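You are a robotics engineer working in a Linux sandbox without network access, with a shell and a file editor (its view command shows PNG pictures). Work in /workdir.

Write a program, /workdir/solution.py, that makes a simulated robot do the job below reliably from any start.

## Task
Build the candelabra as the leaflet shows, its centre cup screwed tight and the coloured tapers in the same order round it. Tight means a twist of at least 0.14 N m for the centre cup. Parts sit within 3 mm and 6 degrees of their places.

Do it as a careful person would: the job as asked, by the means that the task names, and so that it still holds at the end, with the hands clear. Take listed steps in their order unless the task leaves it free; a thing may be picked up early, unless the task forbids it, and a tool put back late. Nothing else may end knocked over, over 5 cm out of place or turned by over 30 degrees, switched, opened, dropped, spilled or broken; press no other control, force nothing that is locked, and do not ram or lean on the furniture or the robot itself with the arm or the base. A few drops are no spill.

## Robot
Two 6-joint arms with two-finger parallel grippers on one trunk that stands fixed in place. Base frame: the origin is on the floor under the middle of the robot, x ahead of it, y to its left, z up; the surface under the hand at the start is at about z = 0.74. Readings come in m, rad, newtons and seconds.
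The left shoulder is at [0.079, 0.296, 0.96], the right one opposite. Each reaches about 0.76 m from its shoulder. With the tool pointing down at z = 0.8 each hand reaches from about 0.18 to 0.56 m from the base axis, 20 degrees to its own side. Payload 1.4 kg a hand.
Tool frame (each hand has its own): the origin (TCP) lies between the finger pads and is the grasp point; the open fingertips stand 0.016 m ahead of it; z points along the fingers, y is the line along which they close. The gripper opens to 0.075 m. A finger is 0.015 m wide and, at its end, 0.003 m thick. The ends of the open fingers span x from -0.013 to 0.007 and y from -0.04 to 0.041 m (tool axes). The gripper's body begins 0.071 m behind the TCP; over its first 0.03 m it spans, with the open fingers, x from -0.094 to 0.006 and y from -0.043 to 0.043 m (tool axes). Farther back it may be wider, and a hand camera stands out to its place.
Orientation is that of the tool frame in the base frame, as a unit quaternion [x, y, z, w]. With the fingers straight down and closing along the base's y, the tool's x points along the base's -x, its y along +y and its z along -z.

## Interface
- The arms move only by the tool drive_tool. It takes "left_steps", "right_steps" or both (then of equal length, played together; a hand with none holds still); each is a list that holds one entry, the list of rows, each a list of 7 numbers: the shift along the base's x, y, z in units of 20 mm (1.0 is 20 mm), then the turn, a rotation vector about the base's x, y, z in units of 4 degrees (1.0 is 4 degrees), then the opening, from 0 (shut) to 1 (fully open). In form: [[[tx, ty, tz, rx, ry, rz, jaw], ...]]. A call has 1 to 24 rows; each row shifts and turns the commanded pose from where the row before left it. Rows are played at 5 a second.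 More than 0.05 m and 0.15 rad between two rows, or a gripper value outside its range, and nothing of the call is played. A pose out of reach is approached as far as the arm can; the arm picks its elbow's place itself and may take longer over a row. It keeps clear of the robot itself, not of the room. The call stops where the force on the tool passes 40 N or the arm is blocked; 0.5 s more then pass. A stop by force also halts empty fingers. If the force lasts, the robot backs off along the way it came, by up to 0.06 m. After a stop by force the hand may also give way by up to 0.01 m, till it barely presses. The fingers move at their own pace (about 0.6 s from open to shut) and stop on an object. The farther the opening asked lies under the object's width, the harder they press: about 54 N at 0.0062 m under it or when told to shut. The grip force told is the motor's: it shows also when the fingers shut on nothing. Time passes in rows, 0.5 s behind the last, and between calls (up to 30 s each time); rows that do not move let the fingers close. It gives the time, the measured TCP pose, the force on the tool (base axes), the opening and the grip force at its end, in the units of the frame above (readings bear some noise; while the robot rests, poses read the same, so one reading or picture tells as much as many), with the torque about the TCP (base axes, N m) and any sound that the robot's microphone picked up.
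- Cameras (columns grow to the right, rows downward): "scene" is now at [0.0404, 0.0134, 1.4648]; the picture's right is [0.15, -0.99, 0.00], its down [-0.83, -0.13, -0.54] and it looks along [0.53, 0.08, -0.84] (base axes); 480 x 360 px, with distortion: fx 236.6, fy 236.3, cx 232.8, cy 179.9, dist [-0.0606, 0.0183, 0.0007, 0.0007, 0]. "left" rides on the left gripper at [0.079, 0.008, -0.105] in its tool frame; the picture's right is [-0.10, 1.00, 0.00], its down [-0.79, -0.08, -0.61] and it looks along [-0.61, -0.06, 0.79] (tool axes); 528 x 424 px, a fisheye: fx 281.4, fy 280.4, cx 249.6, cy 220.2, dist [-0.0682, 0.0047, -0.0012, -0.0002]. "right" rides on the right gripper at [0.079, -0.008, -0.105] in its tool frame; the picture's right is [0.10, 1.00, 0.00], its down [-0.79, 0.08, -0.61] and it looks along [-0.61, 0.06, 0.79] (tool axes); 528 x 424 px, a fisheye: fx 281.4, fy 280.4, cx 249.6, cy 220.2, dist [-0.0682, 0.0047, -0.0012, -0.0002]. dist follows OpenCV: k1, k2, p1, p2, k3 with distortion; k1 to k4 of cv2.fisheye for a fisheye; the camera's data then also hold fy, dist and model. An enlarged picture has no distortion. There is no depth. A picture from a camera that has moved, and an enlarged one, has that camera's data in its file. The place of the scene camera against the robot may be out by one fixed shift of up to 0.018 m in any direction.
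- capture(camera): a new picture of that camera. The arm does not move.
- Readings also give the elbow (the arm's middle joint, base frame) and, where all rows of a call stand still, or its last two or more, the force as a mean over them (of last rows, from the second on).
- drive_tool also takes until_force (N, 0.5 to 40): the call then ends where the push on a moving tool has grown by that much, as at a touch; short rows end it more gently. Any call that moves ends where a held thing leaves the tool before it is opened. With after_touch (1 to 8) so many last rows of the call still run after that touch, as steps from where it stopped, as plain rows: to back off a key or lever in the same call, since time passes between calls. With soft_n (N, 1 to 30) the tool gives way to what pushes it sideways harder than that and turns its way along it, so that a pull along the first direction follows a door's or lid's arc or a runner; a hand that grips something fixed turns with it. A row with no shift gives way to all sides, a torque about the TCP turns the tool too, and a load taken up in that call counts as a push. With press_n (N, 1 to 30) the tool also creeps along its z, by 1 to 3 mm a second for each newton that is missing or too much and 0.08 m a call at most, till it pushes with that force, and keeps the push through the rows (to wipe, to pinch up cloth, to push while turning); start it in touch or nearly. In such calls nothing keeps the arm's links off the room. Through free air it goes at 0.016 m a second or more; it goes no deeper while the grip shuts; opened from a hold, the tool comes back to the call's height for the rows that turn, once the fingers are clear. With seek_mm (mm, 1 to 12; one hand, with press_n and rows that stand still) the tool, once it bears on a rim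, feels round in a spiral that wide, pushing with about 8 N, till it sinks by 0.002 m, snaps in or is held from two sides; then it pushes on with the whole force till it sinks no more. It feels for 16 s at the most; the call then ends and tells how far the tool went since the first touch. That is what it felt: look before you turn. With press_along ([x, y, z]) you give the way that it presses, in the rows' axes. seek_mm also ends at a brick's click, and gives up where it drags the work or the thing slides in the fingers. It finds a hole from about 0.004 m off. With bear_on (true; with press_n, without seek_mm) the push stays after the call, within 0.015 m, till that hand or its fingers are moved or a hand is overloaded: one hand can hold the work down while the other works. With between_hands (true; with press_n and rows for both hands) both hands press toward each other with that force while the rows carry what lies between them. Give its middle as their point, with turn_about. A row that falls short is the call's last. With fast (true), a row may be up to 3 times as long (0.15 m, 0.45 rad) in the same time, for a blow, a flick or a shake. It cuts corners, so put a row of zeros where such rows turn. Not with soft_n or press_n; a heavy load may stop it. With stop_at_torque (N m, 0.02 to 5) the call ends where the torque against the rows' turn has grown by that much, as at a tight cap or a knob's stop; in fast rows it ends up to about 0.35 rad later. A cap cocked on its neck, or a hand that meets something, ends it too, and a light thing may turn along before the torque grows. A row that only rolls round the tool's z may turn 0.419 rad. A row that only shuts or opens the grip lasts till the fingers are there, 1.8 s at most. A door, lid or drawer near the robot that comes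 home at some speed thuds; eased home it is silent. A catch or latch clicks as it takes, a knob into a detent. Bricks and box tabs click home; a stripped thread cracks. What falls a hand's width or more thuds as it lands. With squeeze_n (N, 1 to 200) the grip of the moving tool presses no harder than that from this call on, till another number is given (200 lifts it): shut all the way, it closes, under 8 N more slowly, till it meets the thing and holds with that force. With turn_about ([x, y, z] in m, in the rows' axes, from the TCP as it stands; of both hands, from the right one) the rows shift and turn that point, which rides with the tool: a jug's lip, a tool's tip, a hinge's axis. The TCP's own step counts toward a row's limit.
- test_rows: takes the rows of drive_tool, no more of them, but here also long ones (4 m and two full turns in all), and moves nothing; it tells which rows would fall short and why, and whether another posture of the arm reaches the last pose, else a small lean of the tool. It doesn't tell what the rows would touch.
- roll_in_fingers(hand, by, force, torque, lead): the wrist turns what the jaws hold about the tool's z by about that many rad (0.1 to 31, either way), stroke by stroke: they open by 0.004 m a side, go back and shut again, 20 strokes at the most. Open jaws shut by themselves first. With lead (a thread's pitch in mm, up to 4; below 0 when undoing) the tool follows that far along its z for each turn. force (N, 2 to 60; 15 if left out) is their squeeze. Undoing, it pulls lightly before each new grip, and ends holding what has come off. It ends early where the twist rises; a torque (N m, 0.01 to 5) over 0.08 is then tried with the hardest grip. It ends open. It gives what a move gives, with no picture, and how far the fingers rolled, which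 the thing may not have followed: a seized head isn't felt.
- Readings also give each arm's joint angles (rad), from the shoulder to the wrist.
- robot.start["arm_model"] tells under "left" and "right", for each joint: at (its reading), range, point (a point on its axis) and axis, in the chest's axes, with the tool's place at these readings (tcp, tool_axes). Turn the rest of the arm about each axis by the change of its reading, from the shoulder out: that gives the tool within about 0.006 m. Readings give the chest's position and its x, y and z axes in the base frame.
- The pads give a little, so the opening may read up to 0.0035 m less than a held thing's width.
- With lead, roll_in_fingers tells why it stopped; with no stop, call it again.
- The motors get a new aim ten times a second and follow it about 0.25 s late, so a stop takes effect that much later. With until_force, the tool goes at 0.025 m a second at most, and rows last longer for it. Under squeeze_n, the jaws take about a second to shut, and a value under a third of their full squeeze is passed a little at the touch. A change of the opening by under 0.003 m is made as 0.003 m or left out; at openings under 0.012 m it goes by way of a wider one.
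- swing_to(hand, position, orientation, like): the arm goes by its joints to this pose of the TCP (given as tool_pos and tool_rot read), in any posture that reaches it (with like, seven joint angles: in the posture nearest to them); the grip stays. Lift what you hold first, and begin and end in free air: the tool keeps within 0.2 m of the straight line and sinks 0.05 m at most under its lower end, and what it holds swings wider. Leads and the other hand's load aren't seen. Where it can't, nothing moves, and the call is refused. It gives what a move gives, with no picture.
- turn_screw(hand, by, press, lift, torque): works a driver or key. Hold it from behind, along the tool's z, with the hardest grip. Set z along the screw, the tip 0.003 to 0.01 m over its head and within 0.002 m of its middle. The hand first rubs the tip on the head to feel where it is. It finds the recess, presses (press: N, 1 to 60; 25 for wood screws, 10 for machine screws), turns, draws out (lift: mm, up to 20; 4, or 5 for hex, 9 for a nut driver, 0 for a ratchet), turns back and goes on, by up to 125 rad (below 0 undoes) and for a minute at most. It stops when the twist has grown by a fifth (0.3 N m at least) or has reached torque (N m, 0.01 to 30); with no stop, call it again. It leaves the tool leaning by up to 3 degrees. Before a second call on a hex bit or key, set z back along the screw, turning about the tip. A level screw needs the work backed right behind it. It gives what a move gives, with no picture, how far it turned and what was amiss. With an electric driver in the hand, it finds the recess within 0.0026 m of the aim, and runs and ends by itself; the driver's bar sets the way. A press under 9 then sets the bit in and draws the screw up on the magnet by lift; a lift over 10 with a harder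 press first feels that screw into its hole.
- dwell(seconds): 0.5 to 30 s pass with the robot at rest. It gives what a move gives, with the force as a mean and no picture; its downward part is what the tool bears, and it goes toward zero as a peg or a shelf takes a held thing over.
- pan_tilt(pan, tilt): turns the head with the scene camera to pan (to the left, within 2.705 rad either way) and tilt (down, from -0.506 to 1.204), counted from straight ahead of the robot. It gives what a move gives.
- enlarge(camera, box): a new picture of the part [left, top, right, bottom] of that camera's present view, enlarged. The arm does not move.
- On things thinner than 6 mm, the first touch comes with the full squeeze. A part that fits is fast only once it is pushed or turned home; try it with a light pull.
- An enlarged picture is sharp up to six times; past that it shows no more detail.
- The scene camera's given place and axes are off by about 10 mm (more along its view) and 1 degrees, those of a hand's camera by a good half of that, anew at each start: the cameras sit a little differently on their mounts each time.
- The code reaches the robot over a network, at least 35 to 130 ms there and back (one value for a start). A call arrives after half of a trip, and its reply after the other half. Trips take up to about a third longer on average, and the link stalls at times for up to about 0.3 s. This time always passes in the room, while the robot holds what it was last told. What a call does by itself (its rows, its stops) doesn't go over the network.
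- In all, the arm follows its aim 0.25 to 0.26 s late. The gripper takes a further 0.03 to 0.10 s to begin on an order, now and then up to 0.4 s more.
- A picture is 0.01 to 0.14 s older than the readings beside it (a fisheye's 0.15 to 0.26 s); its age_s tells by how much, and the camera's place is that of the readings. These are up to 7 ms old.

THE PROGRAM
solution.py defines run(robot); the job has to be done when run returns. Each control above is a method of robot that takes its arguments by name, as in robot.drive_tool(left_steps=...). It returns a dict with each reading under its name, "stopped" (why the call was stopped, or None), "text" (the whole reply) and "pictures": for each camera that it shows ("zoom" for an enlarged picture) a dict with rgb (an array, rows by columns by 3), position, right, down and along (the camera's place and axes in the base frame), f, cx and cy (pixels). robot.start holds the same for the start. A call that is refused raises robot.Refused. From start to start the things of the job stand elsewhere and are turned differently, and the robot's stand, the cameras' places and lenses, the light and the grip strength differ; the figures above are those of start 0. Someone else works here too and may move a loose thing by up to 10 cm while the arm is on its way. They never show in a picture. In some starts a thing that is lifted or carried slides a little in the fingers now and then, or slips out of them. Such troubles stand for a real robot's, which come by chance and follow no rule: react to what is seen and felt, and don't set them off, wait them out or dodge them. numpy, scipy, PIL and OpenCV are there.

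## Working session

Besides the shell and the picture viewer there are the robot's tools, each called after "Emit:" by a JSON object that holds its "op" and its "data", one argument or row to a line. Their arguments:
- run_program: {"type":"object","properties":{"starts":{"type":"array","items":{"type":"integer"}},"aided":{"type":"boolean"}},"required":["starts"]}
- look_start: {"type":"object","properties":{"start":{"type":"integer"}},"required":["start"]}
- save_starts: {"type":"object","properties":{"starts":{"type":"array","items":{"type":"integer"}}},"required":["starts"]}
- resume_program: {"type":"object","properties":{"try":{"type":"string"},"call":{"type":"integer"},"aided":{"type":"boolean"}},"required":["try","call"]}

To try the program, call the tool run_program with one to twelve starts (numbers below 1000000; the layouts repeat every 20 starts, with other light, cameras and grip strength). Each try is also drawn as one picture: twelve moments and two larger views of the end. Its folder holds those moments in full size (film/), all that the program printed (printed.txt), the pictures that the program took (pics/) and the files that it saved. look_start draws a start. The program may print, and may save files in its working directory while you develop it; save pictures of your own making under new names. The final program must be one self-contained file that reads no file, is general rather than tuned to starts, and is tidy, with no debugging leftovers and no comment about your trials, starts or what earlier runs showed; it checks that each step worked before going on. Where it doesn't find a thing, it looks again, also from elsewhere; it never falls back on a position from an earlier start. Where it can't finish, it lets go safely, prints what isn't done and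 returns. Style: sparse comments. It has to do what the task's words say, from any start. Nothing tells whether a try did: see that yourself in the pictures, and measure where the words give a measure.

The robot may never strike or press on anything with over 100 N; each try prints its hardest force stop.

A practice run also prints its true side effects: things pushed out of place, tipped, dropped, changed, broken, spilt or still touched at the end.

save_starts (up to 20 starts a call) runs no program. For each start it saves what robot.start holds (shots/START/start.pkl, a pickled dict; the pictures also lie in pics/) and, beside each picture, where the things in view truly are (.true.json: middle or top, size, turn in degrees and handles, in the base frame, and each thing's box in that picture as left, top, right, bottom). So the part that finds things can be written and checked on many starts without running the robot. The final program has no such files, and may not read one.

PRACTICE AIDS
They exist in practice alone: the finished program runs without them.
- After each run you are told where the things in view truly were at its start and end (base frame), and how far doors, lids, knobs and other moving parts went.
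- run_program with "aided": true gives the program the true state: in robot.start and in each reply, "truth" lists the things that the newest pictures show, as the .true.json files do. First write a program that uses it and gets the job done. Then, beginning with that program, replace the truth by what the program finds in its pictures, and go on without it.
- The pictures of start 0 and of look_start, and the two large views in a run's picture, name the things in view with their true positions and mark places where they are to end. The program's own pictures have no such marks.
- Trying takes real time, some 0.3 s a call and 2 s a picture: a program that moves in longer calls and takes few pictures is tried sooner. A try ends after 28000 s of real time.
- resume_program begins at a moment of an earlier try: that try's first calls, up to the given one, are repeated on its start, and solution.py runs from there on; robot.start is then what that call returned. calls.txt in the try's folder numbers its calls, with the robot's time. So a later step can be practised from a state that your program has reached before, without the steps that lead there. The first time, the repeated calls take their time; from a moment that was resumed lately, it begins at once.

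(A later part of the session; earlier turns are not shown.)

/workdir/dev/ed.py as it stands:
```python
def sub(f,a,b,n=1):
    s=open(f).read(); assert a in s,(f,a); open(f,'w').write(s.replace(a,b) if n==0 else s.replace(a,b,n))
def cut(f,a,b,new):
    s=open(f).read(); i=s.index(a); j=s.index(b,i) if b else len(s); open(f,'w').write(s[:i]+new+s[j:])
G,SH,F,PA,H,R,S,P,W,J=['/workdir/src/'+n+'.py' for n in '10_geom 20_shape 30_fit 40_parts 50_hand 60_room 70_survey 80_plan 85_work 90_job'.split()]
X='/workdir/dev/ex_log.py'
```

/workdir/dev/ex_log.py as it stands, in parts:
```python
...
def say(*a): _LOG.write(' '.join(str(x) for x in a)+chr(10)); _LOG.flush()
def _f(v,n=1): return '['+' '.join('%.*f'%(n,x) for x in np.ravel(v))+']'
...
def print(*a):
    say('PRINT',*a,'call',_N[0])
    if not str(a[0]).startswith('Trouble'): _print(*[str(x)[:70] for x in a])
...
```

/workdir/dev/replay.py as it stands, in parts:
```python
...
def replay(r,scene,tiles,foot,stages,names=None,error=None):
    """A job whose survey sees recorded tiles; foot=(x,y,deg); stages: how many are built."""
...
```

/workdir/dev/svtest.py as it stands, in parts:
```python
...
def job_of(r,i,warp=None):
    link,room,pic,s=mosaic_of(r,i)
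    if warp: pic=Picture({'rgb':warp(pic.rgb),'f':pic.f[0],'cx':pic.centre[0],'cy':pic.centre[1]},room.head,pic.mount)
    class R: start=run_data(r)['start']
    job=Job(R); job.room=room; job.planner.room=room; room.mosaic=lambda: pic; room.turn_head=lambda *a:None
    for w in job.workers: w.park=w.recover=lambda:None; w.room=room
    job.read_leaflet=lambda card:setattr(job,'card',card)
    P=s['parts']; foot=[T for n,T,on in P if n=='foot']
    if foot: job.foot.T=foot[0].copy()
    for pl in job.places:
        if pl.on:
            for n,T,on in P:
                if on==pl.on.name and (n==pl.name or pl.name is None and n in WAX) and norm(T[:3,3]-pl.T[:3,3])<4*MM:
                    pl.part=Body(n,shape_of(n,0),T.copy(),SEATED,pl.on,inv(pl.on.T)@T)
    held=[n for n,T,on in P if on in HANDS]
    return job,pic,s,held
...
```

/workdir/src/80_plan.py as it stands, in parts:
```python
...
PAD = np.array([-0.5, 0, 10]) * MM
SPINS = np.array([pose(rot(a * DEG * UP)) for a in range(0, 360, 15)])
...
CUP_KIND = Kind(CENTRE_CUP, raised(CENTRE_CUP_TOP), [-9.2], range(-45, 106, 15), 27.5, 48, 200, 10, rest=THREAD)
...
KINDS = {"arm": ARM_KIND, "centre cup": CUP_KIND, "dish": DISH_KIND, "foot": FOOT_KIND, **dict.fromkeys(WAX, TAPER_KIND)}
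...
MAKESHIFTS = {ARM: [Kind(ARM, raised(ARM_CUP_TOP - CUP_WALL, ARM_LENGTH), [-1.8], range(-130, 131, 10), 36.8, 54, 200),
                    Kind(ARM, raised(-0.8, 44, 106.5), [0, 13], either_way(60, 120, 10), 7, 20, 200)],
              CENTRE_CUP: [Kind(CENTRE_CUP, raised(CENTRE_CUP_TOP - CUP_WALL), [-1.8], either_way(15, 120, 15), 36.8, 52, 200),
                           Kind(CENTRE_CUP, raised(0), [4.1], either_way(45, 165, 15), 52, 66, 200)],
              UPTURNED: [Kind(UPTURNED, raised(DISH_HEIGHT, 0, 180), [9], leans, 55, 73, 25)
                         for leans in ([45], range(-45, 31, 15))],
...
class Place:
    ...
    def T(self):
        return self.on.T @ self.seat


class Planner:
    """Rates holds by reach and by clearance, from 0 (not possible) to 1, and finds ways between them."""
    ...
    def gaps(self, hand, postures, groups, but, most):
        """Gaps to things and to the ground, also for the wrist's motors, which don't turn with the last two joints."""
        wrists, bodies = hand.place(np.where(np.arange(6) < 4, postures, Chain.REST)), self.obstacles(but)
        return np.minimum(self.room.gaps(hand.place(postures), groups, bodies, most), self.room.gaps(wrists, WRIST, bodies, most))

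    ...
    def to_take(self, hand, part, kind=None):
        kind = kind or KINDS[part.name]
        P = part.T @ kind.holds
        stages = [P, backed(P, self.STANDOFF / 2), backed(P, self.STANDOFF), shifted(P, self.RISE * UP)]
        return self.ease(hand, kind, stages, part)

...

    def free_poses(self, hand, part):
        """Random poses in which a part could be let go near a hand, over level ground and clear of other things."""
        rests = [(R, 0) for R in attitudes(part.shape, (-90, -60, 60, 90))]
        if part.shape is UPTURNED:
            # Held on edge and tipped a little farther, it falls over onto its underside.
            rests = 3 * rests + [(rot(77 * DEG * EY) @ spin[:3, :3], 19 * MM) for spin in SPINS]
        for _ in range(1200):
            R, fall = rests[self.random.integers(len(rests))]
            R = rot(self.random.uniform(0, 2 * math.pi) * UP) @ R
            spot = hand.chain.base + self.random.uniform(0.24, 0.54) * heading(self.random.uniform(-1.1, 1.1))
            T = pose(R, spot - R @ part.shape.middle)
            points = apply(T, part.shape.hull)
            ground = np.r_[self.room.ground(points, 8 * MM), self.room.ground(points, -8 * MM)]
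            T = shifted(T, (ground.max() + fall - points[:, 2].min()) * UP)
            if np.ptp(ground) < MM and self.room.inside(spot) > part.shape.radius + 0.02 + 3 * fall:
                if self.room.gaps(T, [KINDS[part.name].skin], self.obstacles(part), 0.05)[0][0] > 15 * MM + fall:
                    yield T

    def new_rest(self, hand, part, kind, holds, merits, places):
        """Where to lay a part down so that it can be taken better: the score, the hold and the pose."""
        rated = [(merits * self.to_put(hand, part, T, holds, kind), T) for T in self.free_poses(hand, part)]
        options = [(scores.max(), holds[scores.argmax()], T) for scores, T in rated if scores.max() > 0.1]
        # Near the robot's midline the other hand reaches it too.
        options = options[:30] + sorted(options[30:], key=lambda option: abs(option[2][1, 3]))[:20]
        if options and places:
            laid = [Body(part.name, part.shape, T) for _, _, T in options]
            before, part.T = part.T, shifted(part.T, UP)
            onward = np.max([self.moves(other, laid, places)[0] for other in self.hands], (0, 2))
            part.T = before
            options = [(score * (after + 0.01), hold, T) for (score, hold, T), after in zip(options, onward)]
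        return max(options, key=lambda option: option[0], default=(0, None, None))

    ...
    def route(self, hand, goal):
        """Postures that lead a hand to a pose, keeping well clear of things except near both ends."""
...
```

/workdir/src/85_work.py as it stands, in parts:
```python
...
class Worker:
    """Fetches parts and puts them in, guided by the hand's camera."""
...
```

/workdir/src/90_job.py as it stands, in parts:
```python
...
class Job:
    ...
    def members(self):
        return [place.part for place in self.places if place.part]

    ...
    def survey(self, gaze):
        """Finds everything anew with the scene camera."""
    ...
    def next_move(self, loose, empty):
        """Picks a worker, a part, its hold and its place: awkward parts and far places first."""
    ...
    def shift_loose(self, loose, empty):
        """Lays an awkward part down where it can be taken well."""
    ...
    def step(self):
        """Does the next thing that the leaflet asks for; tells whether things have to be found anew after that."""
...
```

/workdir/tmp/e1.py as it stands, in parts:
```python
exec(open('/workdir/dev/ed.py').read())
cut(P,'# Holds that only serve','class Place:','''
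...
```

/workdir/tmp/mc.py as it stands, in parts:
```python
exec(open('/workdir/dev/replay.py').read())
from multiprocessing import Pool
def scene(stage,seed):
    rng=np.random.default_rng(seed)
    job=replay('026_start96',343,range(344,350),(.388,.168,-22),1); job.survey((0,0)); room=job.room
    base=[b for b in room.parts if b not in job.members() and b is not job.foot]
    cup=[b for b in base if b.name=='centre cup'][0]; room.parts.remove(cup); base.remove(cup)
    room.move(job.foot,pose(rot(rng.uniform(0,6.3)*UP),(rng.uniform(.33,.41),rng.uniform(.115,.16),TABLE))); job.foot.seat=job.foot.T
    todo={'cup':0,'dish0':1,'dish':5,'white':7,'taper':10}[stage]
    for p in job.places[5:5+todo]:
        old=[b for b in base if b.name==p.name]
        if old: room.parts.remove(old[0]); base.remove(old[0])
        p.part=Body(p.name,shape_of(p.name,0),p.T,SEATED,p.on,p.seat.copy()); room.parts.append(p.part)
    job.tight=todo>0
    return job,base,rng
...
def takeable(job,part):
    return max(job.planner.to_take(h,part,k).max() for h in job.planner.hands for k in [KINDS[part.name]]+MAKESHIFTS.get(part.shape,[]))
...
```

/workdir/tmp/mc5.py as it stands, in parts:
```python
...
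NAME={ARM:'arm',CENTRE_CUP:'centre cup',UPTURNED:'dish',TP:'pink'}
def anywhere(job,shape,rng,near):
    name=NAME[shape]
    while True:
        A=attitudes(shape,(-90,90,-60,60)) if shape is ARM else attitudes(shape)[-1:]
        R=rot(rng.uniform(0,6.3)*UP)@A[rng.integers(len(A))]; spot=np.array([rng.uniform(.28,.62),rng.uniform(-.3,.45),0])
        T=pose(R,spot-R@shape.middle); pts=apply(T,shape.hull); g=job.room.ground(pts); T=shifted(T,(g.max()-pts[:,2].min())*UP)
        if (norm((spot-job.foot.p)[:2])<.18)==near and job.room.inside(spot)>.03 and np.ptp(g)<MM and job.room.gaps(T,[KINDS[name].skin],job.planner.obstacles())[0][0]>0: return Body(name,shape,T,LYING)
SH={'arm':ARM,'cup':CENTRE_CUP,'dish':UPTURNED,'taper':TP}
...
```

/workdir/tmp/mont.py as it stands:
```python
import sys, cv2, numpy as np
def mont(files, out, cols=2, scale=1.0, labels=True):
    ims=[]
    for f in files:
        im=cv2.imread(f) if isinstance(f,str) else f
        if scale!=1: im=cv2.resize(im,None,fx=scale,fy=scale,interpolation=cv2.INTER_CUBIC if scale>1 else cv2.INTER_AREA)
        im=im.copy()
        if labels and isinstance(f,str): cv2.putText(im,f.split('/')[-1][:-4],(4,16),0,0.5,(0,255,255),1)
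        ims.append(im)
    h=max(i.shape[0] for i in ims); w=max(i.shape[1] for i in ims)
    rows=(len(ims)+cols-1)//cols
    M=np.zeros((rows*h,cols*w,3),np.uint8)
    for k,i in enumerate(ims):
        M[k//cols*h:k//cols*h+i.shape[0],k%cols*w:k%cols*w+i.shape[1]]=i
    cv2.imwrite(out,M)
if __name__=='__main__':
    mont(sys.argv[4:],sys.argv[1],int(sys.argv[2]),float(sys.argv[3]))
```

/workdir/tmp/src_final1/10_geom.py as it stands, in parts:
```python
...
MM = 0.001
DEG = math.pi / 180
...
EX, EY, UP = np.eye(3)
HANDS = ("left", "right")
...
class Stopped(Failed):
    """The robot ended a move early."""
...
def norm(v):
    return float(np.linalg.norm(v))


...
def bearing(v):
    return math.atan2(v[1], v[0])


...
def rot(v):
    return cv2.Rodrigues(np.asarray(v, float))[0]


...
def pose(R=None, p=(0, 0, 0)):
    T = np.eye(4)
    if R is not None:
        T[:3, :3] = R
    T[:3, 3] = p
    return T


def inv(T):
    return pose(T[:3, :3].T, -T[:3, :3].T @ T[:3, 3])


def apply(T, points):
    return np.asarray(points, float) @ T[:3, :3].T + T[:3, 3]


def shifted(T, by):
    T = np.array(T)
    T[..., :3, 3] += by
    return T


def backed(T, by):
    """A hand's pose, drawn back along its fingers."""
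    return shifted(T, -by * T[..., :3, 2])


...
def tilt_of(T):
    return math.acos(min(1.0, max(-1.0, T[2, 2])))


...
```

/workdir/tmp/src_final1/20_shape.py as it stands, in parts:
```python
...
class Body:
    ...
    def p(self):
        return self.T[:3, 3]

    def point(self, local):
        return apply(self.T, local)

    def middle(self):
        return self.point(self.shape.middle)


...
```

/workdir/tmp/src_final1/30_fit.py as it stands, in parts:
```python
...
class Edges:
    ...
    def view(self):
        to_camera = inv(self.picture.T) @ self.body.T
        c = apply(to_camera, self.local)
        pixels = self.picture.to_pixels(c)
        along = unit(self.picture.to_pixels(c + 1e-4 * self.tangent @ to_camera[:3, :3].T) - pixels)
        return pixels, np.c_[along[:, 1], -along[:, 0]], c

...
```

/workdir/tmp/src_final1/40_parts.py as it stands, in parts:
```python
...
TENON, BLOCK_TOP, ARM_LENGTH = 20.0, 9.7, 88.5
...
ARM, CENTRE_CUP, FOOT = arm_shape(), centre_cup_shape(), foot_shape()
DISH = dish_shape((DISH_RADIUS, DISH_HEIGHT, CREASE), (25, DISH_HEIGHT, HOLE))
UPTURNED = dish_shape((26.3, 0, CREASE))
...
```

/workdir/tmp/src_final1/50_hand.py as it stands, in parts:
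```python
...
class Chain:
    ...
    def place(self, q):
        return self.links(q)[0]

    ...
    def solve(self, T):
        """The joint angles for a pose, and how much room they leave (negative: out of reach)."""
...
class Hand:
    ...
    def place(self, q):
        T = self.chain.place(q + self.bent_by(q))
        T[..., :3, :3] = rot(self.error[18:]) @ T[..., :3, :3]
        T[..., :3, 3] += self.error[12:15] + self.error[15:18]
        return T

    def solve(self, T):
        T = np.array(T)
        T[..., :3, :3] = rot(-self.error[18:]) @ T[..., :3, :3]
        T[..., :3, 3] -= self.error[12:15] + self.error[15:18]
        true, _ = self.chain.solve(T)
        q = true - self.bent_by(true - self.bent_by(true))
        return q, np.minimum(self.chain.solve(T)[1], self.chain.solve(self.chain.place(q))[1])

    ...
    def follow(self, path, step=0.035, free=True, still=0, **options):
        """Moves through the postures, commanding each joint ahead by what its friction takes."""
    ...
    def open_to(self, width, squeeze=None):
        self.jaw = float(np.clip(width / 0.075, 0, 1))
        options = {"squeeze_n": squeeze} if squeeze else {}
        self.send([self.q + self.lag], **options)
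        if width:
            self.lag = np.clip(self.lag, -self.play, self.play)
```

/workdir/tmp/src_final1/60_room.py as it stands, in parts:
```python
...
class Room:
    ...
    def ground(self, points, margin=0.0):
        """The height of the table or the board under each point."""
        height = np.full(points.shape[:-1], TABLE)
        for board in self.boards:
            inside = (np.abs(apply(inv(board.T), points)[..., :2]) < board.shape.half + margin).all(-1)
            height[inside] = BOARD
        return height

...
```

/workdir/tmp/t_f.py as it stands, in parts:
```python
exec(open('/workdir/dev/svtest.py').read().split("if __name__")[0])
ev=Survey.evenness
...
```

```bash
cd /workdir && head -c 1500 dev/sliptest.py; echo ----; sed -n 60,90p dev/ex_log.py | cut -c1-260; sed -n 150,262p src/50_hand.py; grep -h -B3 "held thing left" runs/0[12]*/log.txt | grep "held thing left" | cut -c1-110 | head -60
```

```text
exec(open('/workdir/dev/devlib.py').read())
from multiprocessing import Pool
def one(a):
    r,c=a; rng=np.random.default_rng(c)
    fit,w=redo(r,c); true=w.hand.held.seat.copy(); tip=w.grip.tip
    w,t,rec=rebuild(r,c); p=w.hand.held
    sw,sl,sp=rng.uniform(-22,22),rng.uniform(-9,0)*rng.integers(2),rng.uniform(-10,10)*rng.integers(2)
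    p.seat=shifted(turned_about(true,PAD,rot(sw*DEG*EY)@rot(sp*DEG*true[:3,2])),sl*MM*UP); p.T=w.hand.T@p.seat
    try: w.look(t,*rec['args'][0],**rec['args'][1])
    except Failed: return r[-2:],c,p.name,'LOST',round(sw),round(sl),round(sp)
    e=norm(apply(p.seat,tip)-apply(true,tip))/MM; a=math.acos(min(1,p.seat[:3,2]@true[:3,2]))/DEG
    if e>3 or a>4: return r[-2:],c,p.name,rec['args'][0] and 'at place' or 'lifted','%.1f mm %.1f deg m%.2f'%(e,a,p.match),round(sw),round(sl),round(sp)
if __name__=='__main__':
    L=[]
    for r in sys.argv[1:]:
        looks=run_data(r)['looks']
        for a,b,c in zip(looks,looks[1:],looks[2:]):
            if b['held'] and not a['held'] and b['ok'] and b['state'][b['target']][0]==b['held']: L+=[(r,b['call'])]+[(r,c['call'])]*bool(c['held'] and c['ok'])
    with Pool(2) as p: out=[o for o in p.map(one,L,1) if o]
    print(len(L)); [print(*o) for o in out]
----
def _s(self,g):
    t=time.process_time(); _survey(self,g); pic=_MOS[-1]; fit=Fit([pic],self.room.parts,[],self.room.boards); fit.trace()
    for e in fit.edges: e.search(3)
    _draw(fit,'%04d survey'%_N[0]); _SURVEYS[-1]['found']=[(b.name,b.T.copy(),b.on and b.on.name) for b in self.room.parts]
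    say('SURVEY call %d found %d members %d foot %s %.0f  %.0fs'%(_N[0],len(self.room.parts),len(self.members()),_f(self.foot.p,3),bearing(self.foot.T[:3,0])/DEG,time.process_time()-t),[p.name for p in self.tapers])
Job.survey=_s
_print=print
def print(*a):
    say('PRINT',*a,'call',_N[0])
    if not str(a[0]).startswith('Trouble'): _print(*[str(x)[:70] for x in a])
def _off(self,r,place,spin,*a):
    part=self.hand.held; g=place.T@spin; tip=KINDS[part.name].tip
    return 'to %.1f: %s %s'%(np.ravel(a[0])[-1]/MM,_f((apply(inv(g),part.point(tip))-tip)/MM),_f(log_rot(g[:3,:3].T@part.T[:3,:3])/DEG))+(' R' if len(a)>2 and a[2] else ' C' if len(a)>2 else '')
_wrap(Worker,'lower',_off); _wrap(Worker,'wiggle',_off)
_above=Worker.from_above
def _ab(self,fit,pic,wanted):
    h=self.hand; rel=lambda:apply(inv(wanted[0].T),wanted[-1].point(KINDS[wanted[-1].name].tip)); p0=rel(); r=_above(self,fit,pic,wanted)
    _POSES2[_N[0]]=dict(head=self.room.head.T.copy(),mount=pic.mount,f=pic.f,centre=pic.centre)
    say('   above',r is not fit,_f((rel()-p0)/MM),' '.join('%s%.2f/%d'%(e.body.name[:2],e.linear(1.0)[1].mean(),len(e.local)) for e in r.edges if e.picture is pic and e.body in wanted)); return r
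Worker.from_above=_ab; _POSES2={}
_wrap(Worker,'scan',lambda s,r,*a:str(r)); _wrap(Hand,'ease_off')
_wrap(Planner,'route',lambda s,r,*a:'%d nodes'%len(r))
_send=Hand.send
def _logged_send(self,aims,*a,**k):
    rec=dict(side=self.side,q0=self.q.copy(),lag0=self.lag.copy(),aims=np.array(aims),call=_N[0]+1,held=self.held and self.held.name); _SENDS.append(rec)
    try: return _send(self,aims,*a,**k)
    finally: rec.update(q1=self.q.copy())
Hand.send=_logged_send
_run=run
def run(robot):
    try: _run(robot)
        T = self.chain.place(q + self.bent_by(q))
        T[..., :3, :3] = rot(self.error[18:]) @ T[..., :3, :3]
        T[..., :3, 3] += self.error[12:15] + self.error[15:18]
        return T

    def solve(self, T):
        T = np.array(T)
        T[..., :3, :3] = rot(-self.error[18:]) @ T[..., :3, :3]
        T[..., :3, 3] -= self.error[12:15] + self.error[15:18]
        true, _ = self.chain.solve(T)
        q = true - self.bent_by(true - self.bent_by(true))
        return q, np.minimum(self.chain.solve(T)[1], self.chain.solve(self.chain.place(q))[1])

    def slopes(self):
        J = self.chain.jacobian(self.q + self.bent_by(self.q))
        return np.c_[J, J * self.chain.loads(self.q), np.eye(6, 3), np.eye(6)]

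    def tie(self):
        H = np.kron(np.eye(2), self.T[:3, :3].T) @ self.slopes()
        return Tie(self.body, H @ self.doubt @ H.T + np.diag(spread(0.3, 0.1) ** 2))

    def learn(self, covariance):
        """Takes up the pose that a fit has given the hand's body."""
        seen, H = self.T.copy(), self.slopes()
        expected = H @ self.doubt @ H.T
        gain = self.doubt @ H.T @ np.linalg.inv(expected)
        for _ in range(3):
            self.error += gain @ between(self.place(self.q), seen)
        self.doubt += gain @ (covariance - expected) @ gain.T
        if self.held:
            self.held.seat = inv(seen) @ self.held.T
        self.update()

    def update(self):
        q = self.joints()
        kept = np.r_[np.ones(15), np.full(6, math.exp(-0.01 - norm(q - self.q) / 0.8))]
        self.q, self.error = q, self.error * kept
        self.doubt = self.doubt * np.outer(kept, kept) + np.diag((1 - kept ** 2) * self.DOUBT ** 2)
        self.body.T, self.body.shape = self.place(q), gripper_shape(round(self.width / MM * 2) / 2)
        if self.held:
            self.held.T = self.T @ self.held.seat

    def picture(self, points, margin):
        data = self.link.close_up(self.side, self.view, points, margin, 0.4, 0.6)
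        return Picture(data, self.body, self.view.mount)

    def calibrate(self):
        """Finds how the camera sits on the hand, by a picture of the open fingers."""
        picture = self.picture(self.body.point(np.vstack([finger_sections(75, s)[:4, 0] for s in (-1, 1)])), 45)
        camera = picture.carrier = Body("camera", None, self.T.copy())
        along, results = picture.T[:3, 2], []
        for camera.T in [shifted(self.T, by * MM * along) for by in range(-35, 36, 7)]:
            fit = Fit([picture], [self.body], [Tie(camera, spread(5, 0.45))])
            fit.seek(picture, [self.body], 90).refine((4, 3, 2, 1.2, 1))
            results.append((fit.match, picture.T))
        match, T = max(results, key=lambda result: result[0])
        if match > 0.62:
            self.view.mount = inv(self.T) @ T
        return match > 0.62

    def send(self, aims, still=0, **options):
        """Commands the motors through a list of postures, one row each, or two where one would be too long."""
        before, postures = self.q, [self.q + self.lag]
        for aim in list(aims) + [aims[-1]] * still:
            step = between(*self.chain.place([postures[-1], aim]))
            postures += [(postures[-1] + aim) / 2, aim] if norm(step[:3]) > 0.049 or norm(step[3:]) > 0.148 else [aim]
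        poses = self.chain.place(postures)
        scale = np.repeat([20 * MM, 4 * DEG], 3)
        rows = [[float(v) for v in between(a, b) / scale] + [self.jaw] for a, b in zip(poses, poses[1:])]
        for i in range(0, len(rows), 24):
            reply = self.link.call("drive_tool", **{f"{self.side}_steps": [rows[i:i + 24]]}, **options)
            self.update()
            self.lag = postures[min(i + 24, len(rows))] - self.q
            if reply["stopped"] or "out of reach" in reply["text"] and abs(self.lag).max() > 0.05:
                self.lag = np.zeros(6)
                if not reply["stopped"]:
                    self.ease_off()
                raise Stopped(f"the {self.side} arm was stopped: {reply['stopped'] or 'out of reach'}")
        return self.q - before

    def ease_off(self):
        """Takes back a command that has run far ahead of the arm."""
        position = np.array(self.reading("tool_pos")) + 6 * MM * UP
        self.link.call("swing_to", hand=self.side, position=position.tolist(), orientation=list(self.reading("tool_rot")),
                       like=list(self.reading("joint angles")))
        self.update()

    def follow(self, path, step=0.035, free=True, still=0, **options):
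        """Moves through the postures, commanding each joint ahead by what its friction takes."""
        path = np.vstack([self.q, path])
        fine = np.vstack([np.linspace(a, b, 12, endpoint=False) for a, b in zip(path, path[1:])] + [path[-1]])
        poses = self.chain.place(fine)
        moves = np.array([between(a, b) for a, b in zip(poses, poses[1:])]).reshape(-1, 2, 3)
        rows = np.r_[0, np.cumsum((np.linalg.norm(moves, axis=2) / (step, min(4 * step, 0.115))).max(1))]
        at = np.linspace(0, rows[-1], max(1, math.ceil(rows[-1])) + 1)
        postures = np.array([np.interp(at, rows, joint) for joint in fine.T]).T
        lag, anchor, aims = self.lag, self.q, []
        for q in postures[1:]:
            moving = abs(q - anchor) > 1e-3
            lag, anchor = np.where(moving, np.sign(q - anchor) * self.play, lag), np.where(moving, q, anchor)
            aims.append(q + lag)
        turning = lag * self.lag < -0.8 * self.play ** 2
        moved = self.send(aims, still, **options)
        if free:
            beyond = np.clip(np.sign(lag) * self.lag - self.play, -8e-3, 8e-3) * turning * (norm(moved) < 0.1)
            self.play = np.clip(self.play + 0.12 * beyond, 0.4 * self.PLAY, 2 * self.PLAY)
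            slid = (np.sign(lag) * moved > 8e-4) | (abs(postures - self.q).max(0) > 0.03)
            self.lag = np.where(slid, np.sign(lag) * self.play, np.clip(self.lag, 5e-4 - self.play, self.play - 5e-4))

    def through(self, poses, step=0.015, free=True, **options):
        q, room = self.solve(poses)
        if room.min() < -0.04:
            raise Failed(f"the {self.side} hand can't reach there")
   #1214 drive_tool t=1944.0 l n=14 F=[-0.7 -0.5 1.4] w=0.0 stopped in row 14 (left hand): the held thing left
PRINT Trouble: the left arm was stopped: stopped in row 14 (left hand): the held thing left the tool; the comm
   #1368 drive_tool t=2212.6 l n=6 F=[0.1 -0.1 -0.6] w=0.0 stopped in row 6 (left hand): the held thing left t
PRINT Trouble: the left arm was stopped: stopped in row 6 (left hand): the held thing left the tool; the comma
   #167 drive_tool t=205.4 l n=24 F=[1.1 1.0 -0.5] w=0.0 stopped in row 5 (left hand): the held thing left the
PRINT Trouble: the left arm was stopped: stopped in row 5 (left hand): the held thing left the tool; the comma
   #101 drive_tool t=143.3 l n=6 F=[-0.6 -0.6 -1.7] w=0.0 stopped in row 6 (left hand): the held thing left th
PRINT Trouble: the left arm was stopped: stopped in row 6 (left hand): the held thing left the tool; the comma
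   #613 drive_tool t=883.1 r n=17 F=[-0.6 -0.7 0.1] w=18.9 stopped in row 10 (right hand): the held thing left
PRINT Trouble: the right arm was stopped: stopped in row 10 (right hand): the held thing left the tool; the co
   #70 drive_tool t=119.4 l n=6 F=[1.4 -0.4 -1.3] w=0.0 stopped in row 6 (left hand): the held thing left the 
PRINT Trouble: the left arm was stopped: stopped in row 6 (left hand): the held thing left the tool; the comma
   #204 drive_tool t=345.2 l n=6 F=[0.0 0.2 -0.4] w=0.0 stopped in row 6 (left hand): the held thing left the 
PRINT Trouble: the left arm was stopped: stopped in row 6 (left hand): the held thing left the tool; the comma
   #499 drive_tool t=818.0 l n=20 F=[0.2 0.9 -0.1] w=15.0 stopped in row 8 (left hand): the held thing left th
PRINT Trouble: the left arm was stopped: stopped in row 8 (left hand): the held thing left the tool; the comma
   #528 drive_tool t=785.6 r n=12 F=[-0.8 -0.9 -0.7] w=31.0 stopped in row 5 (right hand): the held thing left
PRINT Trouble: the right arm was stopped: stopped in row 5 (right hand): the held thing left the tool; the com
   #38 drive_tool t=57.9 l n=24 F=[3.2 0.3 0.1] w=0.0 stopped in row 5 (left hand): the held thing left the to
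PRINT Trouble: the left arm was stopped: stopped in row 5 (left hand): the held thing left the tool; the comma
   #635 drive_tool t=942.5 l n=22 F=[-1.6 3.0 -1.6] w=19.2 stopped in row 6 (left hand): the held thing left t
PRINT Trouble: the left arm was stopped: stopped in row 6 (left hand): the held thing left the tool; the comma
   #62 drive_tool t=89.6 l n=6 F=[-0.6 -0.9 0.1] w=0.0 stopped in row 6 (left hand): the held thing left the t
PRINT Trouble: the left arm was stopped: stopped in row 6 (left hand): the held thing left the tool; the comma
   #658 drive_tool t=941.5 r n=6 F=[0.2 0.9 -0.2] w=29.2 stopped in row 5 (right hand): the held thing left th
PRINT Trouble: the right arm was stopped: stopped in row 5 (right hand): the held thing left the tool; the com
```

```bash
cd /workdir && cat > dev/ex_fall.py <<'E'
_put_in=Worker.put_in; _FELL={}; _RNG=[]
def _falling(self,place,spin):
    h,part=self.hand,self.hand.held
    if not _RNG: _RNG.append(np.random.default_rng(int(abs(h.view.f[0]*1e3))))
    rng=_RNG[0]; chance={'centre cup':.8,'arm':.0,'dish':.12,'white':.4}.get(part.name,.6)
    if part.name not in _FELL:
        if part.name!='dish': _FELL[part.name]=1
        if rng.random()<chance:
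            _FELL[part.name]=1
            path=np.vstack([h.q,self.planner.route(h,shifted(place.T@spin,(self.grip.entry+Planner.HOVER)*UP)@inv(part.seat))])
            fine=np.vstack([np.linspace(a,b,30) for a,b in zip(path,path[1:])]); pts=h.place(fine)[:,:3,3]
            run=np.r_[0,np.cumsum(np.linalg.norm(np.diff(pts,axis=0),axis=1))]; n=int(np.searchsorted(run,min(rng.uniform(0,.11),.5*run[-1])))
            if n: h.follow(fine[1:n+1],still=1)
            say('FALL',part.name,_f(part.p,3)); h.open_to(75*MM); raise Stopped('staged fall')
    return _put_in(self,place,spin)
Worker.put_in=_falling
_take=Worker.take
def _t(self,part,hold,kind=None):
    if kind: say('SHIFT',part.name,self.hand.side,'plain' if kind is KINDS[part.name] else 'makeshift w%.0f'%(kind.width/MM),_f(part.middle(),3),'tilt %.0f'%(tilt_of(part.T)/DEG),'pad',_f(apply(hold,PAD)/MM,0),'lean %.0f'%(180-tilt_of(part.T@hold)/DEG))
    return _take(self,part,hold,kind)
Worker.take=_t
_lay=Worker.lay_down
def _l(self,T): say('LAY',_f(T[:3,3],3),'tilt %.0f'%(tilt_of(T)/DEG)); return _lay(self,T)
Worker.lay_down=_l
E
python3 - <<'E'
exec(open('/workdir/dev/ed.py').read())
sub('/workdir/dev/svtest.py',"    held=[n for n,T,on in P if on in HANDS]","    room.parts=[job.foot]+job.members()\n    held=[n for n,T,on in P if on in HANDS]")
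E
cat > tmp/r2.py <<'E'
exec(open('/workdir/dev/replay.py').read())
job=replay('026_start96',343,range(344,350),(.388,.168,-22),1); job.survey((0,0))
for w in job.workers:
    w.take=lambda part,hold,kind,w=w: print('take',w.hand.side,kind.width,180-tilt_of(part.T@hold)/DEG,job.planner.to_take(w.hand,part,kind).max())
    w.lift=lambda:None; w.lay_down=lambda T:print('lay',T[:3,3],tilt_of(T)/DEG)
t=time.time(); print(job.step(),time.time()-t)
E
python3 tmp/r2.py; (time python3 dev/svtest.py 024 025) 2>&1 | tail -12
```

```text
('024_start69', 0) miss {'card': array([0.67, 0.11, 0.74])} members 0/0 6s
('024_start69', 1) miss {'arm': -1} members 1/1 6s
('024_start74', 0) miss {'card': array([0.7 , 0.03, 0.74])} members 0/0 8s
('025_start73', 0) miss {'card': array([0.63, 0.17, 0.74])} members 0/0 6s
('025_start75', 4) miss {'orange': 1} members 13/13 5s
('025_start81', 1) miss {'arm': -1} members 2/2 7s
('025_start82', 0) miss {'card': array([0.7 , 0.11, 0.74])} members 0/0 6s
('025_start83', 1) miss {'arm': -1} members 1/1 8s

real	3m19.768s
user	6m23.468s
sys	0m3.596sTraceback (most recent call last):
  File "/workdir/tmp/r2.py", line 6, in <module>
    t=time.time(); print(job.step(),time.time()-t)
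                         ~~~~~~~~^^
  File "/workdir/src/90_job.py", line 230, in step
    return self.fill(empty)
           ~~~~~~~~~^^^^^^^
  File "/workdir/src/90_job.py", line 208, in fill
    self.shift_loose(loose, empty)
    ~~~~~~~~~~~~~~~~^^^^^^^^^^^^^^
  File "/workdir/src/90_job.py", line 180, in shift_loose
    raise Failed(f"no hand can take the {loose[0].name}")
Failed: no hand can take the centre cup
```

```bash
cd /workdir && cat tmp/cards.json | head -c 600; echo; mkdir -p tmp/old/dev && sed 's#/workdir/src/#/workdir/tmp/src_final1/#' dev/devlib.py > tmp/old/devlib.py && sed 's#/workdir/dev/devlib.py#/workdir/tmp/old/devlib.py#' dev/svtest.py > tmp/old/svtest.py && python3 tmp/old/svtest.py 024_start69:0 024_start69:1 024_start74:0 025_start73:0 025_start81:1 025_start82:0 025_start83:1
cat >> tmp/r2.py <<'E'
E
cat > tmp/r3.py <<'E'
exec(open('/workdir/dev/replay.py').read())
job=replay('026_start96',343,range(344,350),(.388,.168,-22),1); job.survey((0,0))
cup=[b for b in job.room.parts if b.name=='centre cup'][0]; pl=job.planner
print(cup.p,cup.T[:3,2],cup.middle()-job.foot.p,[(p.part.point([ARM_LENGTH*MM,0,0])-job.foot.p)[:2].round(3) for p in job.arms])
for h in pl.hands:
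  for K in [CUP_KIND]+MAKESHIFTS[CENTRE_CUP]:
    P=cup.T@K.holds; st=np.stack([P,backed(P,.035),backed(P,.07),shifted(P,.035*UP)],-3); q,room=h.solve(st); ok=room.min(-1)>.03
    if not ok.any(): print(h.side,K.width,'no reach'); continue
    th,gr=pl.gaps(h,q[ok],K.fingers,cup,.016); g=np.minimum(th,4*gr+.002).reshape(-1,4); i=np.argsort(-g.min(1))[:3]
    print(h.side,K.width,ok.sum(),(g[i]/MM).round(1).tolist(),(g[np.argsort(-g[:,:3].min(1))[:2]]/MM).round(1).tolist())
print([pl.to_take(h,job.foot).max() for h in pl.hands])
E
python3 tmp/r3.py
```

```text
{"0": [0.6916152398232331, 0.13729154753799483], "1": [0.695994680680341, -0.02541163299875955], "2": [0.7258289099512906, 0.1376788317574717], "3": [0.7606318736451173, -0.0001827175270790165], "9": [0.7230598697101127, 0.1321204266896271], "13": [0.6761427557653645, 0.15937197010672563], "14": [0.6849566315190568, 0.06336376056304903], "16": [0.7187857739055569, 0.20202948553925237], "4": [0.7728306553523047, 0.030774671639975132], "5": [0.6172280710667846, 0.23507086012667766], "6": [0.7305191135900023, 0.16413052856452956], "7": [0.6473513129629883, 0.06221165791505706], "8": [0.6759575427
7 surveys
('024_start69', 0) miss {'card': array([0.67, 0.11, 0.74])} members 0/0 6s
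('024_start69', 1) miss {'arm': -1} members 1/1 6s
('024_start74', 0) miss {'card': array([0.7 , 0.03, 0.74])} members 0/0 7s
('025_start73', 0) miss {'card': array([0.63, 0.17, 0.74])} members 0/0 6s
('025_start81', 1) miss {'arm': -1} members 2/2 7s
('025_start82', 0) miss {'card': array([0.7 , 0.11, 0.74])} members 0/0 6s
('025_start83', 1) miss {'arm': -1} members 1/1 8s
[0.4412 0.3081 0.7681] [ 0.3486 -0.907  -0.2363] [0.0613 0.1099 0.0213] [array([ 0.108, -0.006]), array([0.039, 0.101]), array([-0.084,  0.068]), array([-0.09, -0.06]), array([ 0.028, -0.105])]
left 0.0275 19 [[-0.9, -1.9, -2.8, -1.1], [-3.3, -3.2, -0.3, -2.4], [-3.4, -2.4, -1.5, -2.8]] [[-0.9, -1.9, -2.8, -1.1], [-3.3, -3.2, -0.3, -2.4]]
left 0.0368 38 [[-1.0, 4.0, 2.8, 2.2], [0.4, 4.6, 0.5, -2.1], [-2.6, 1.0, -1.4, 0.8]] [[0.4, 4.6, 0.5, -2.1], [-1.0, 4.0, 2.8, 2.2]]
left 0.052000000000000005 80 [[14.6, 16.0, 16.0, 16.0], [13.5, 16.0, 16.0, 16.0], [12.3, 16.0, 16.0, 16.0]] [[15.0, 16.0, 16.0, 5.4], [14.6, 16.0, 16.0, 16.0]]
right 0.0275 19 [[-98.3, -32.1, -4.1, -2.5], [-120.8, -66.6, -12.5, -11.0], [-133.7, -89.4, -45.1, -12.4]] [[-98.3, -32.1, -4.1, -2.5], [-120.8, -66.6, -12.5, -11.0]]
right 0.0368 25 [[-14.4, -11.8, -11.2, -5.7], [-30.4, -10.9, -4.3, -5.5], [-36.5, -16.2, -17.1, -11.3]] [[-14.4, -11.8, -11.2, -5.7], [-30.4, -10.9, -4.3, -5.5]]
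right 0.052000000000000005 14 [[-10.0, -8.3, -8.4, 1.7], [-18.6, -11.7, -10.3, -6.8], [-31.6, -10.1, -1.8, -13.4]] [[-10.0, -8.3, -8.4, 1.7], [-18.6, -11.7, -10.3, -6.8]]
[np.float64(0.10658533792258079), np.float64(0.06682724973350894)]
```

```bash
cd /workdir && cat > tmp/e2.py <<'E'
exec(open('/workdir/dev/ed.py').read())
sub(P,'def free_poses(self, hand, part):','def free_poses(self, hand, part, holds):')
sub(P,'''            rests = 3 * rests + [(rot(77 * DEG * EY) @ spin[:3, :3], 19 * MM) for spin in SPINS]
''','''            rests += [(rot(77 * DEG * EY), 19 * MM)]
        if part.shape is not ARM:
            # A round part is rolled so that the hand stays above it.
            rests = [(R @ rot((bearing(R[2]) - bearing(-hold[:3, 2])) * UP), fall) for R, fall in rests for hold in holds]
''')
sub(P,'self.free_poses(hand, part)]','self.free_poses(hand, part, holds)]')
E
python3 tmp/e2.py; python3 tmp/r2.py; cat > tmp/mc6.py <<'E'
exec(open('/workdir/tmp/mc5.py').read().split("def one(a)")[0])
def one(a):
    stage,seed,near=a; job,base,rng=scene('cup' if stage=='arm' else stage,seed); shape=SH[stage]
    if stage=='arm':
        for p in job.arms[:1+seed%4]: job.room.parts.remove(p.part); p.part=None
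    for b in [b for b in base if b.name==NAME[shape]][:1]: job.room.parts.remove(b)
    part=anywhere(job,shape,rng,near); job.room.parts.append(part); log=[]
    if shape is not ARM: part.T=part.T@pose(rot(rng.uniform(0,6.3)*UP))
    empty=[p for p in job.places if p.name==part.name and not p.part]
    for w in job.workers:
        w.take=lambda part,hold,kind,w=w: log.append('%s w%.0f'%(w.hand.side[0],kind.width/MM)); w.lift=lambda:None
        def lay(T):
            log.append('tilt%.0f'%(tilt_of(T)/DEG)); part.T=T
            if part.shape is UPTURNED and tilt_of(T)<90*DEG: part.shape=DISH; part.T=pose(None,(*T[:2,3],job.room.ground(T[None,:3,3])[0]))
        w.lay_down=lay
    t=time.time(); at=part.middle()[:2].round(2)
    for i in range(4):
        if part.shape is not UPTURNED and job.next_move([part],empty): log.append('OK'); break
        try: job.shift_loose([part],empty)
        except Failed: log.append('STUCK%.2f'%takeable(job,part)); break
    return stage,near,at,' '.join(log),round(time.time()-t)
if __name__=='__main__':
    with Pool(2) as p:
        for r in p.map(one,[(s,k,k%3==0) for s in sys.argv[1:] for k in range(12)],1): print(*r)
E
time python3 tmp/mc6.py cup taper dish
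```

```text
take left 0.052000000000000005 27.310034702419273 0.9275061690675729
lay [0.3838 0.6949 0.7669] 98.0
True 4.383249044418335Traceback (most recent call last):
  File "/workdir/tmp/mc6.py", line 1, in <module>
    exec(open('/workdir/tmp/mc5.py').read().split("def one(a)")[0])
    ~~~~^^^^^^^^^^^^^^^^^^^^^^^^^^^^^^^^^^^^^^^^^^^^^^^^^^^^^^^^^^^
  File "<string>", line 1
    exec(open('/workdir/tmp/mc.py').read().split("
                                                 ^
SyntaxError: unterminated string literal (detected at line 1)

real	0m0.045s
user	0m0.038s
sys	0m0.004s
```

```bash
cd /workdir && sed -i 's/part.shape.radius + 0.02 + 3 \* fall/part.shape.radius + 0.04 + 2 * fall/' src/80_plan.py && sed -i '1s/.*/exec(open("\/workdir\/tmp\/mc5.py").read().split(chr(10)+"def one(a)")[0])/' tmp/mc6.py && time python3 tmp/mc6.py cup taper dish
```

```text
cup True [0.53 0.11] l w52 tilt98 OK 13
cup False [0.5  0.34] l w37 tilt98 OK 16
cup False [0.61 0.21] OK 0
cup True [0.48 0.25] l w37 tilt0 OK 14
cup False [0.34 0.35] l w37 tilt98 OK 18
cup False [0.6  0.12] l w37 tilt98 OK 8
cup True [0.5  0.14] l w52 tilt98 OK 9
cup False [0.56 0.3 ] l w52 tilt98 OK 7
cup False [0.35 0.31] l w37 tilt98 OK 18
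cup True [0.49 0.06] l w52 tilt98 OK 4
cup False [0.54 0.32] l w52 tilt98 OK 12
cup False [0.32 0.41] l w28 tilt98 OK 18
taper True [0.53 0.11] l w20 tilt90 OK 5
taper False [0.33 0.43] OK 0
taper False [0.61 0.21] l w20 tilt0 OK 14
taper True [0.33 0.25] STUCK0.00 1
taper False [ 0.49 -0.02] r w20 tilt90 OK 17
taper False [ 0.58 -0.29] r w20 tilt90 OK 12
taper True [0.37 0.04] STUCK0.00 1
taper False [0.56 0.3 ] l w20 tilt90 OK 6
taper False [0.35 0.31] OK 0
taper True [0.46 0.16] STUCK0.00 1
taper False [0.54 0.32] l w20 tilt90 OK 5
taper False [ 0.48 -0.12] OK 0
dish True [0.53 0.11] STUCK0.00 0
dish False [0.5  0.34] l w55 tilt180 l w55 tilt180 l w55 tilt77 OK 21
dish False [ 0.47 -0.19] r w55 tilt77 OK 15
dish True [0.48 0.25] l w55 tilt180 l w55 tilt77 OK 22
dish False [ 0.49 -0.02] r w55 tilt77 OK 16
dish False [ 0.5  -0.12] r w55 tilt77 OK 12
dish True [0.33 0.03] STUCK0.00 1
dish False [0.56 0.3 ] l w55 tilt77 OK 7
dish False [0.35 0.31] l w55 tilt77 OK 8
dish True [0.49 0.06] STUCK0.00 0
dish False [ 0.45 -0.2 ] r w55 tilt77 OK 14
dish False [0.33 0.4 ] l w55 tilt77 OK 8
real	4m25.467s
user	8m38.052s
sys	0m1.223s
```

```bash
cd /workdir && python3 dev/build.py dev/ex_log.py dev/ex_fall.py && python3 -c "import ast;ast.parse(open('solution.py').read())" && timeout 300 python3 dev/smoke.py 5 | cut -c1-300; grep -n "def open_to" -A12 src/50_hand.py
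```

```text
5 72s sim 803 calls 426 [0.35   0.1601] F0 La6:3 La2:10 La3:5 La1:6 La2:10 Lc3:10 Ld0:8 Rd3:10 Rd3:6 Rd2:9 Ld3:8 Ld3:6 Lw4:10 Rb4:10 Ro6:9 Ry3:10 Rt3:10 Lp4:10  ['The candelabra is built.'] [9.9 5.  2.7] 
303:    def open_to(self, width, squeeze=None):
304-        self.jaw = float(np.clip(width / 0.075, 0, 1))
305-        options = {"squeeze_n": squeeze} if squeeze else {}
306-        self.send([self.q + self.lag], **options)
307-        if width:
308-            self.lag = np.clip(self.lag, -self.play, self.play)
```

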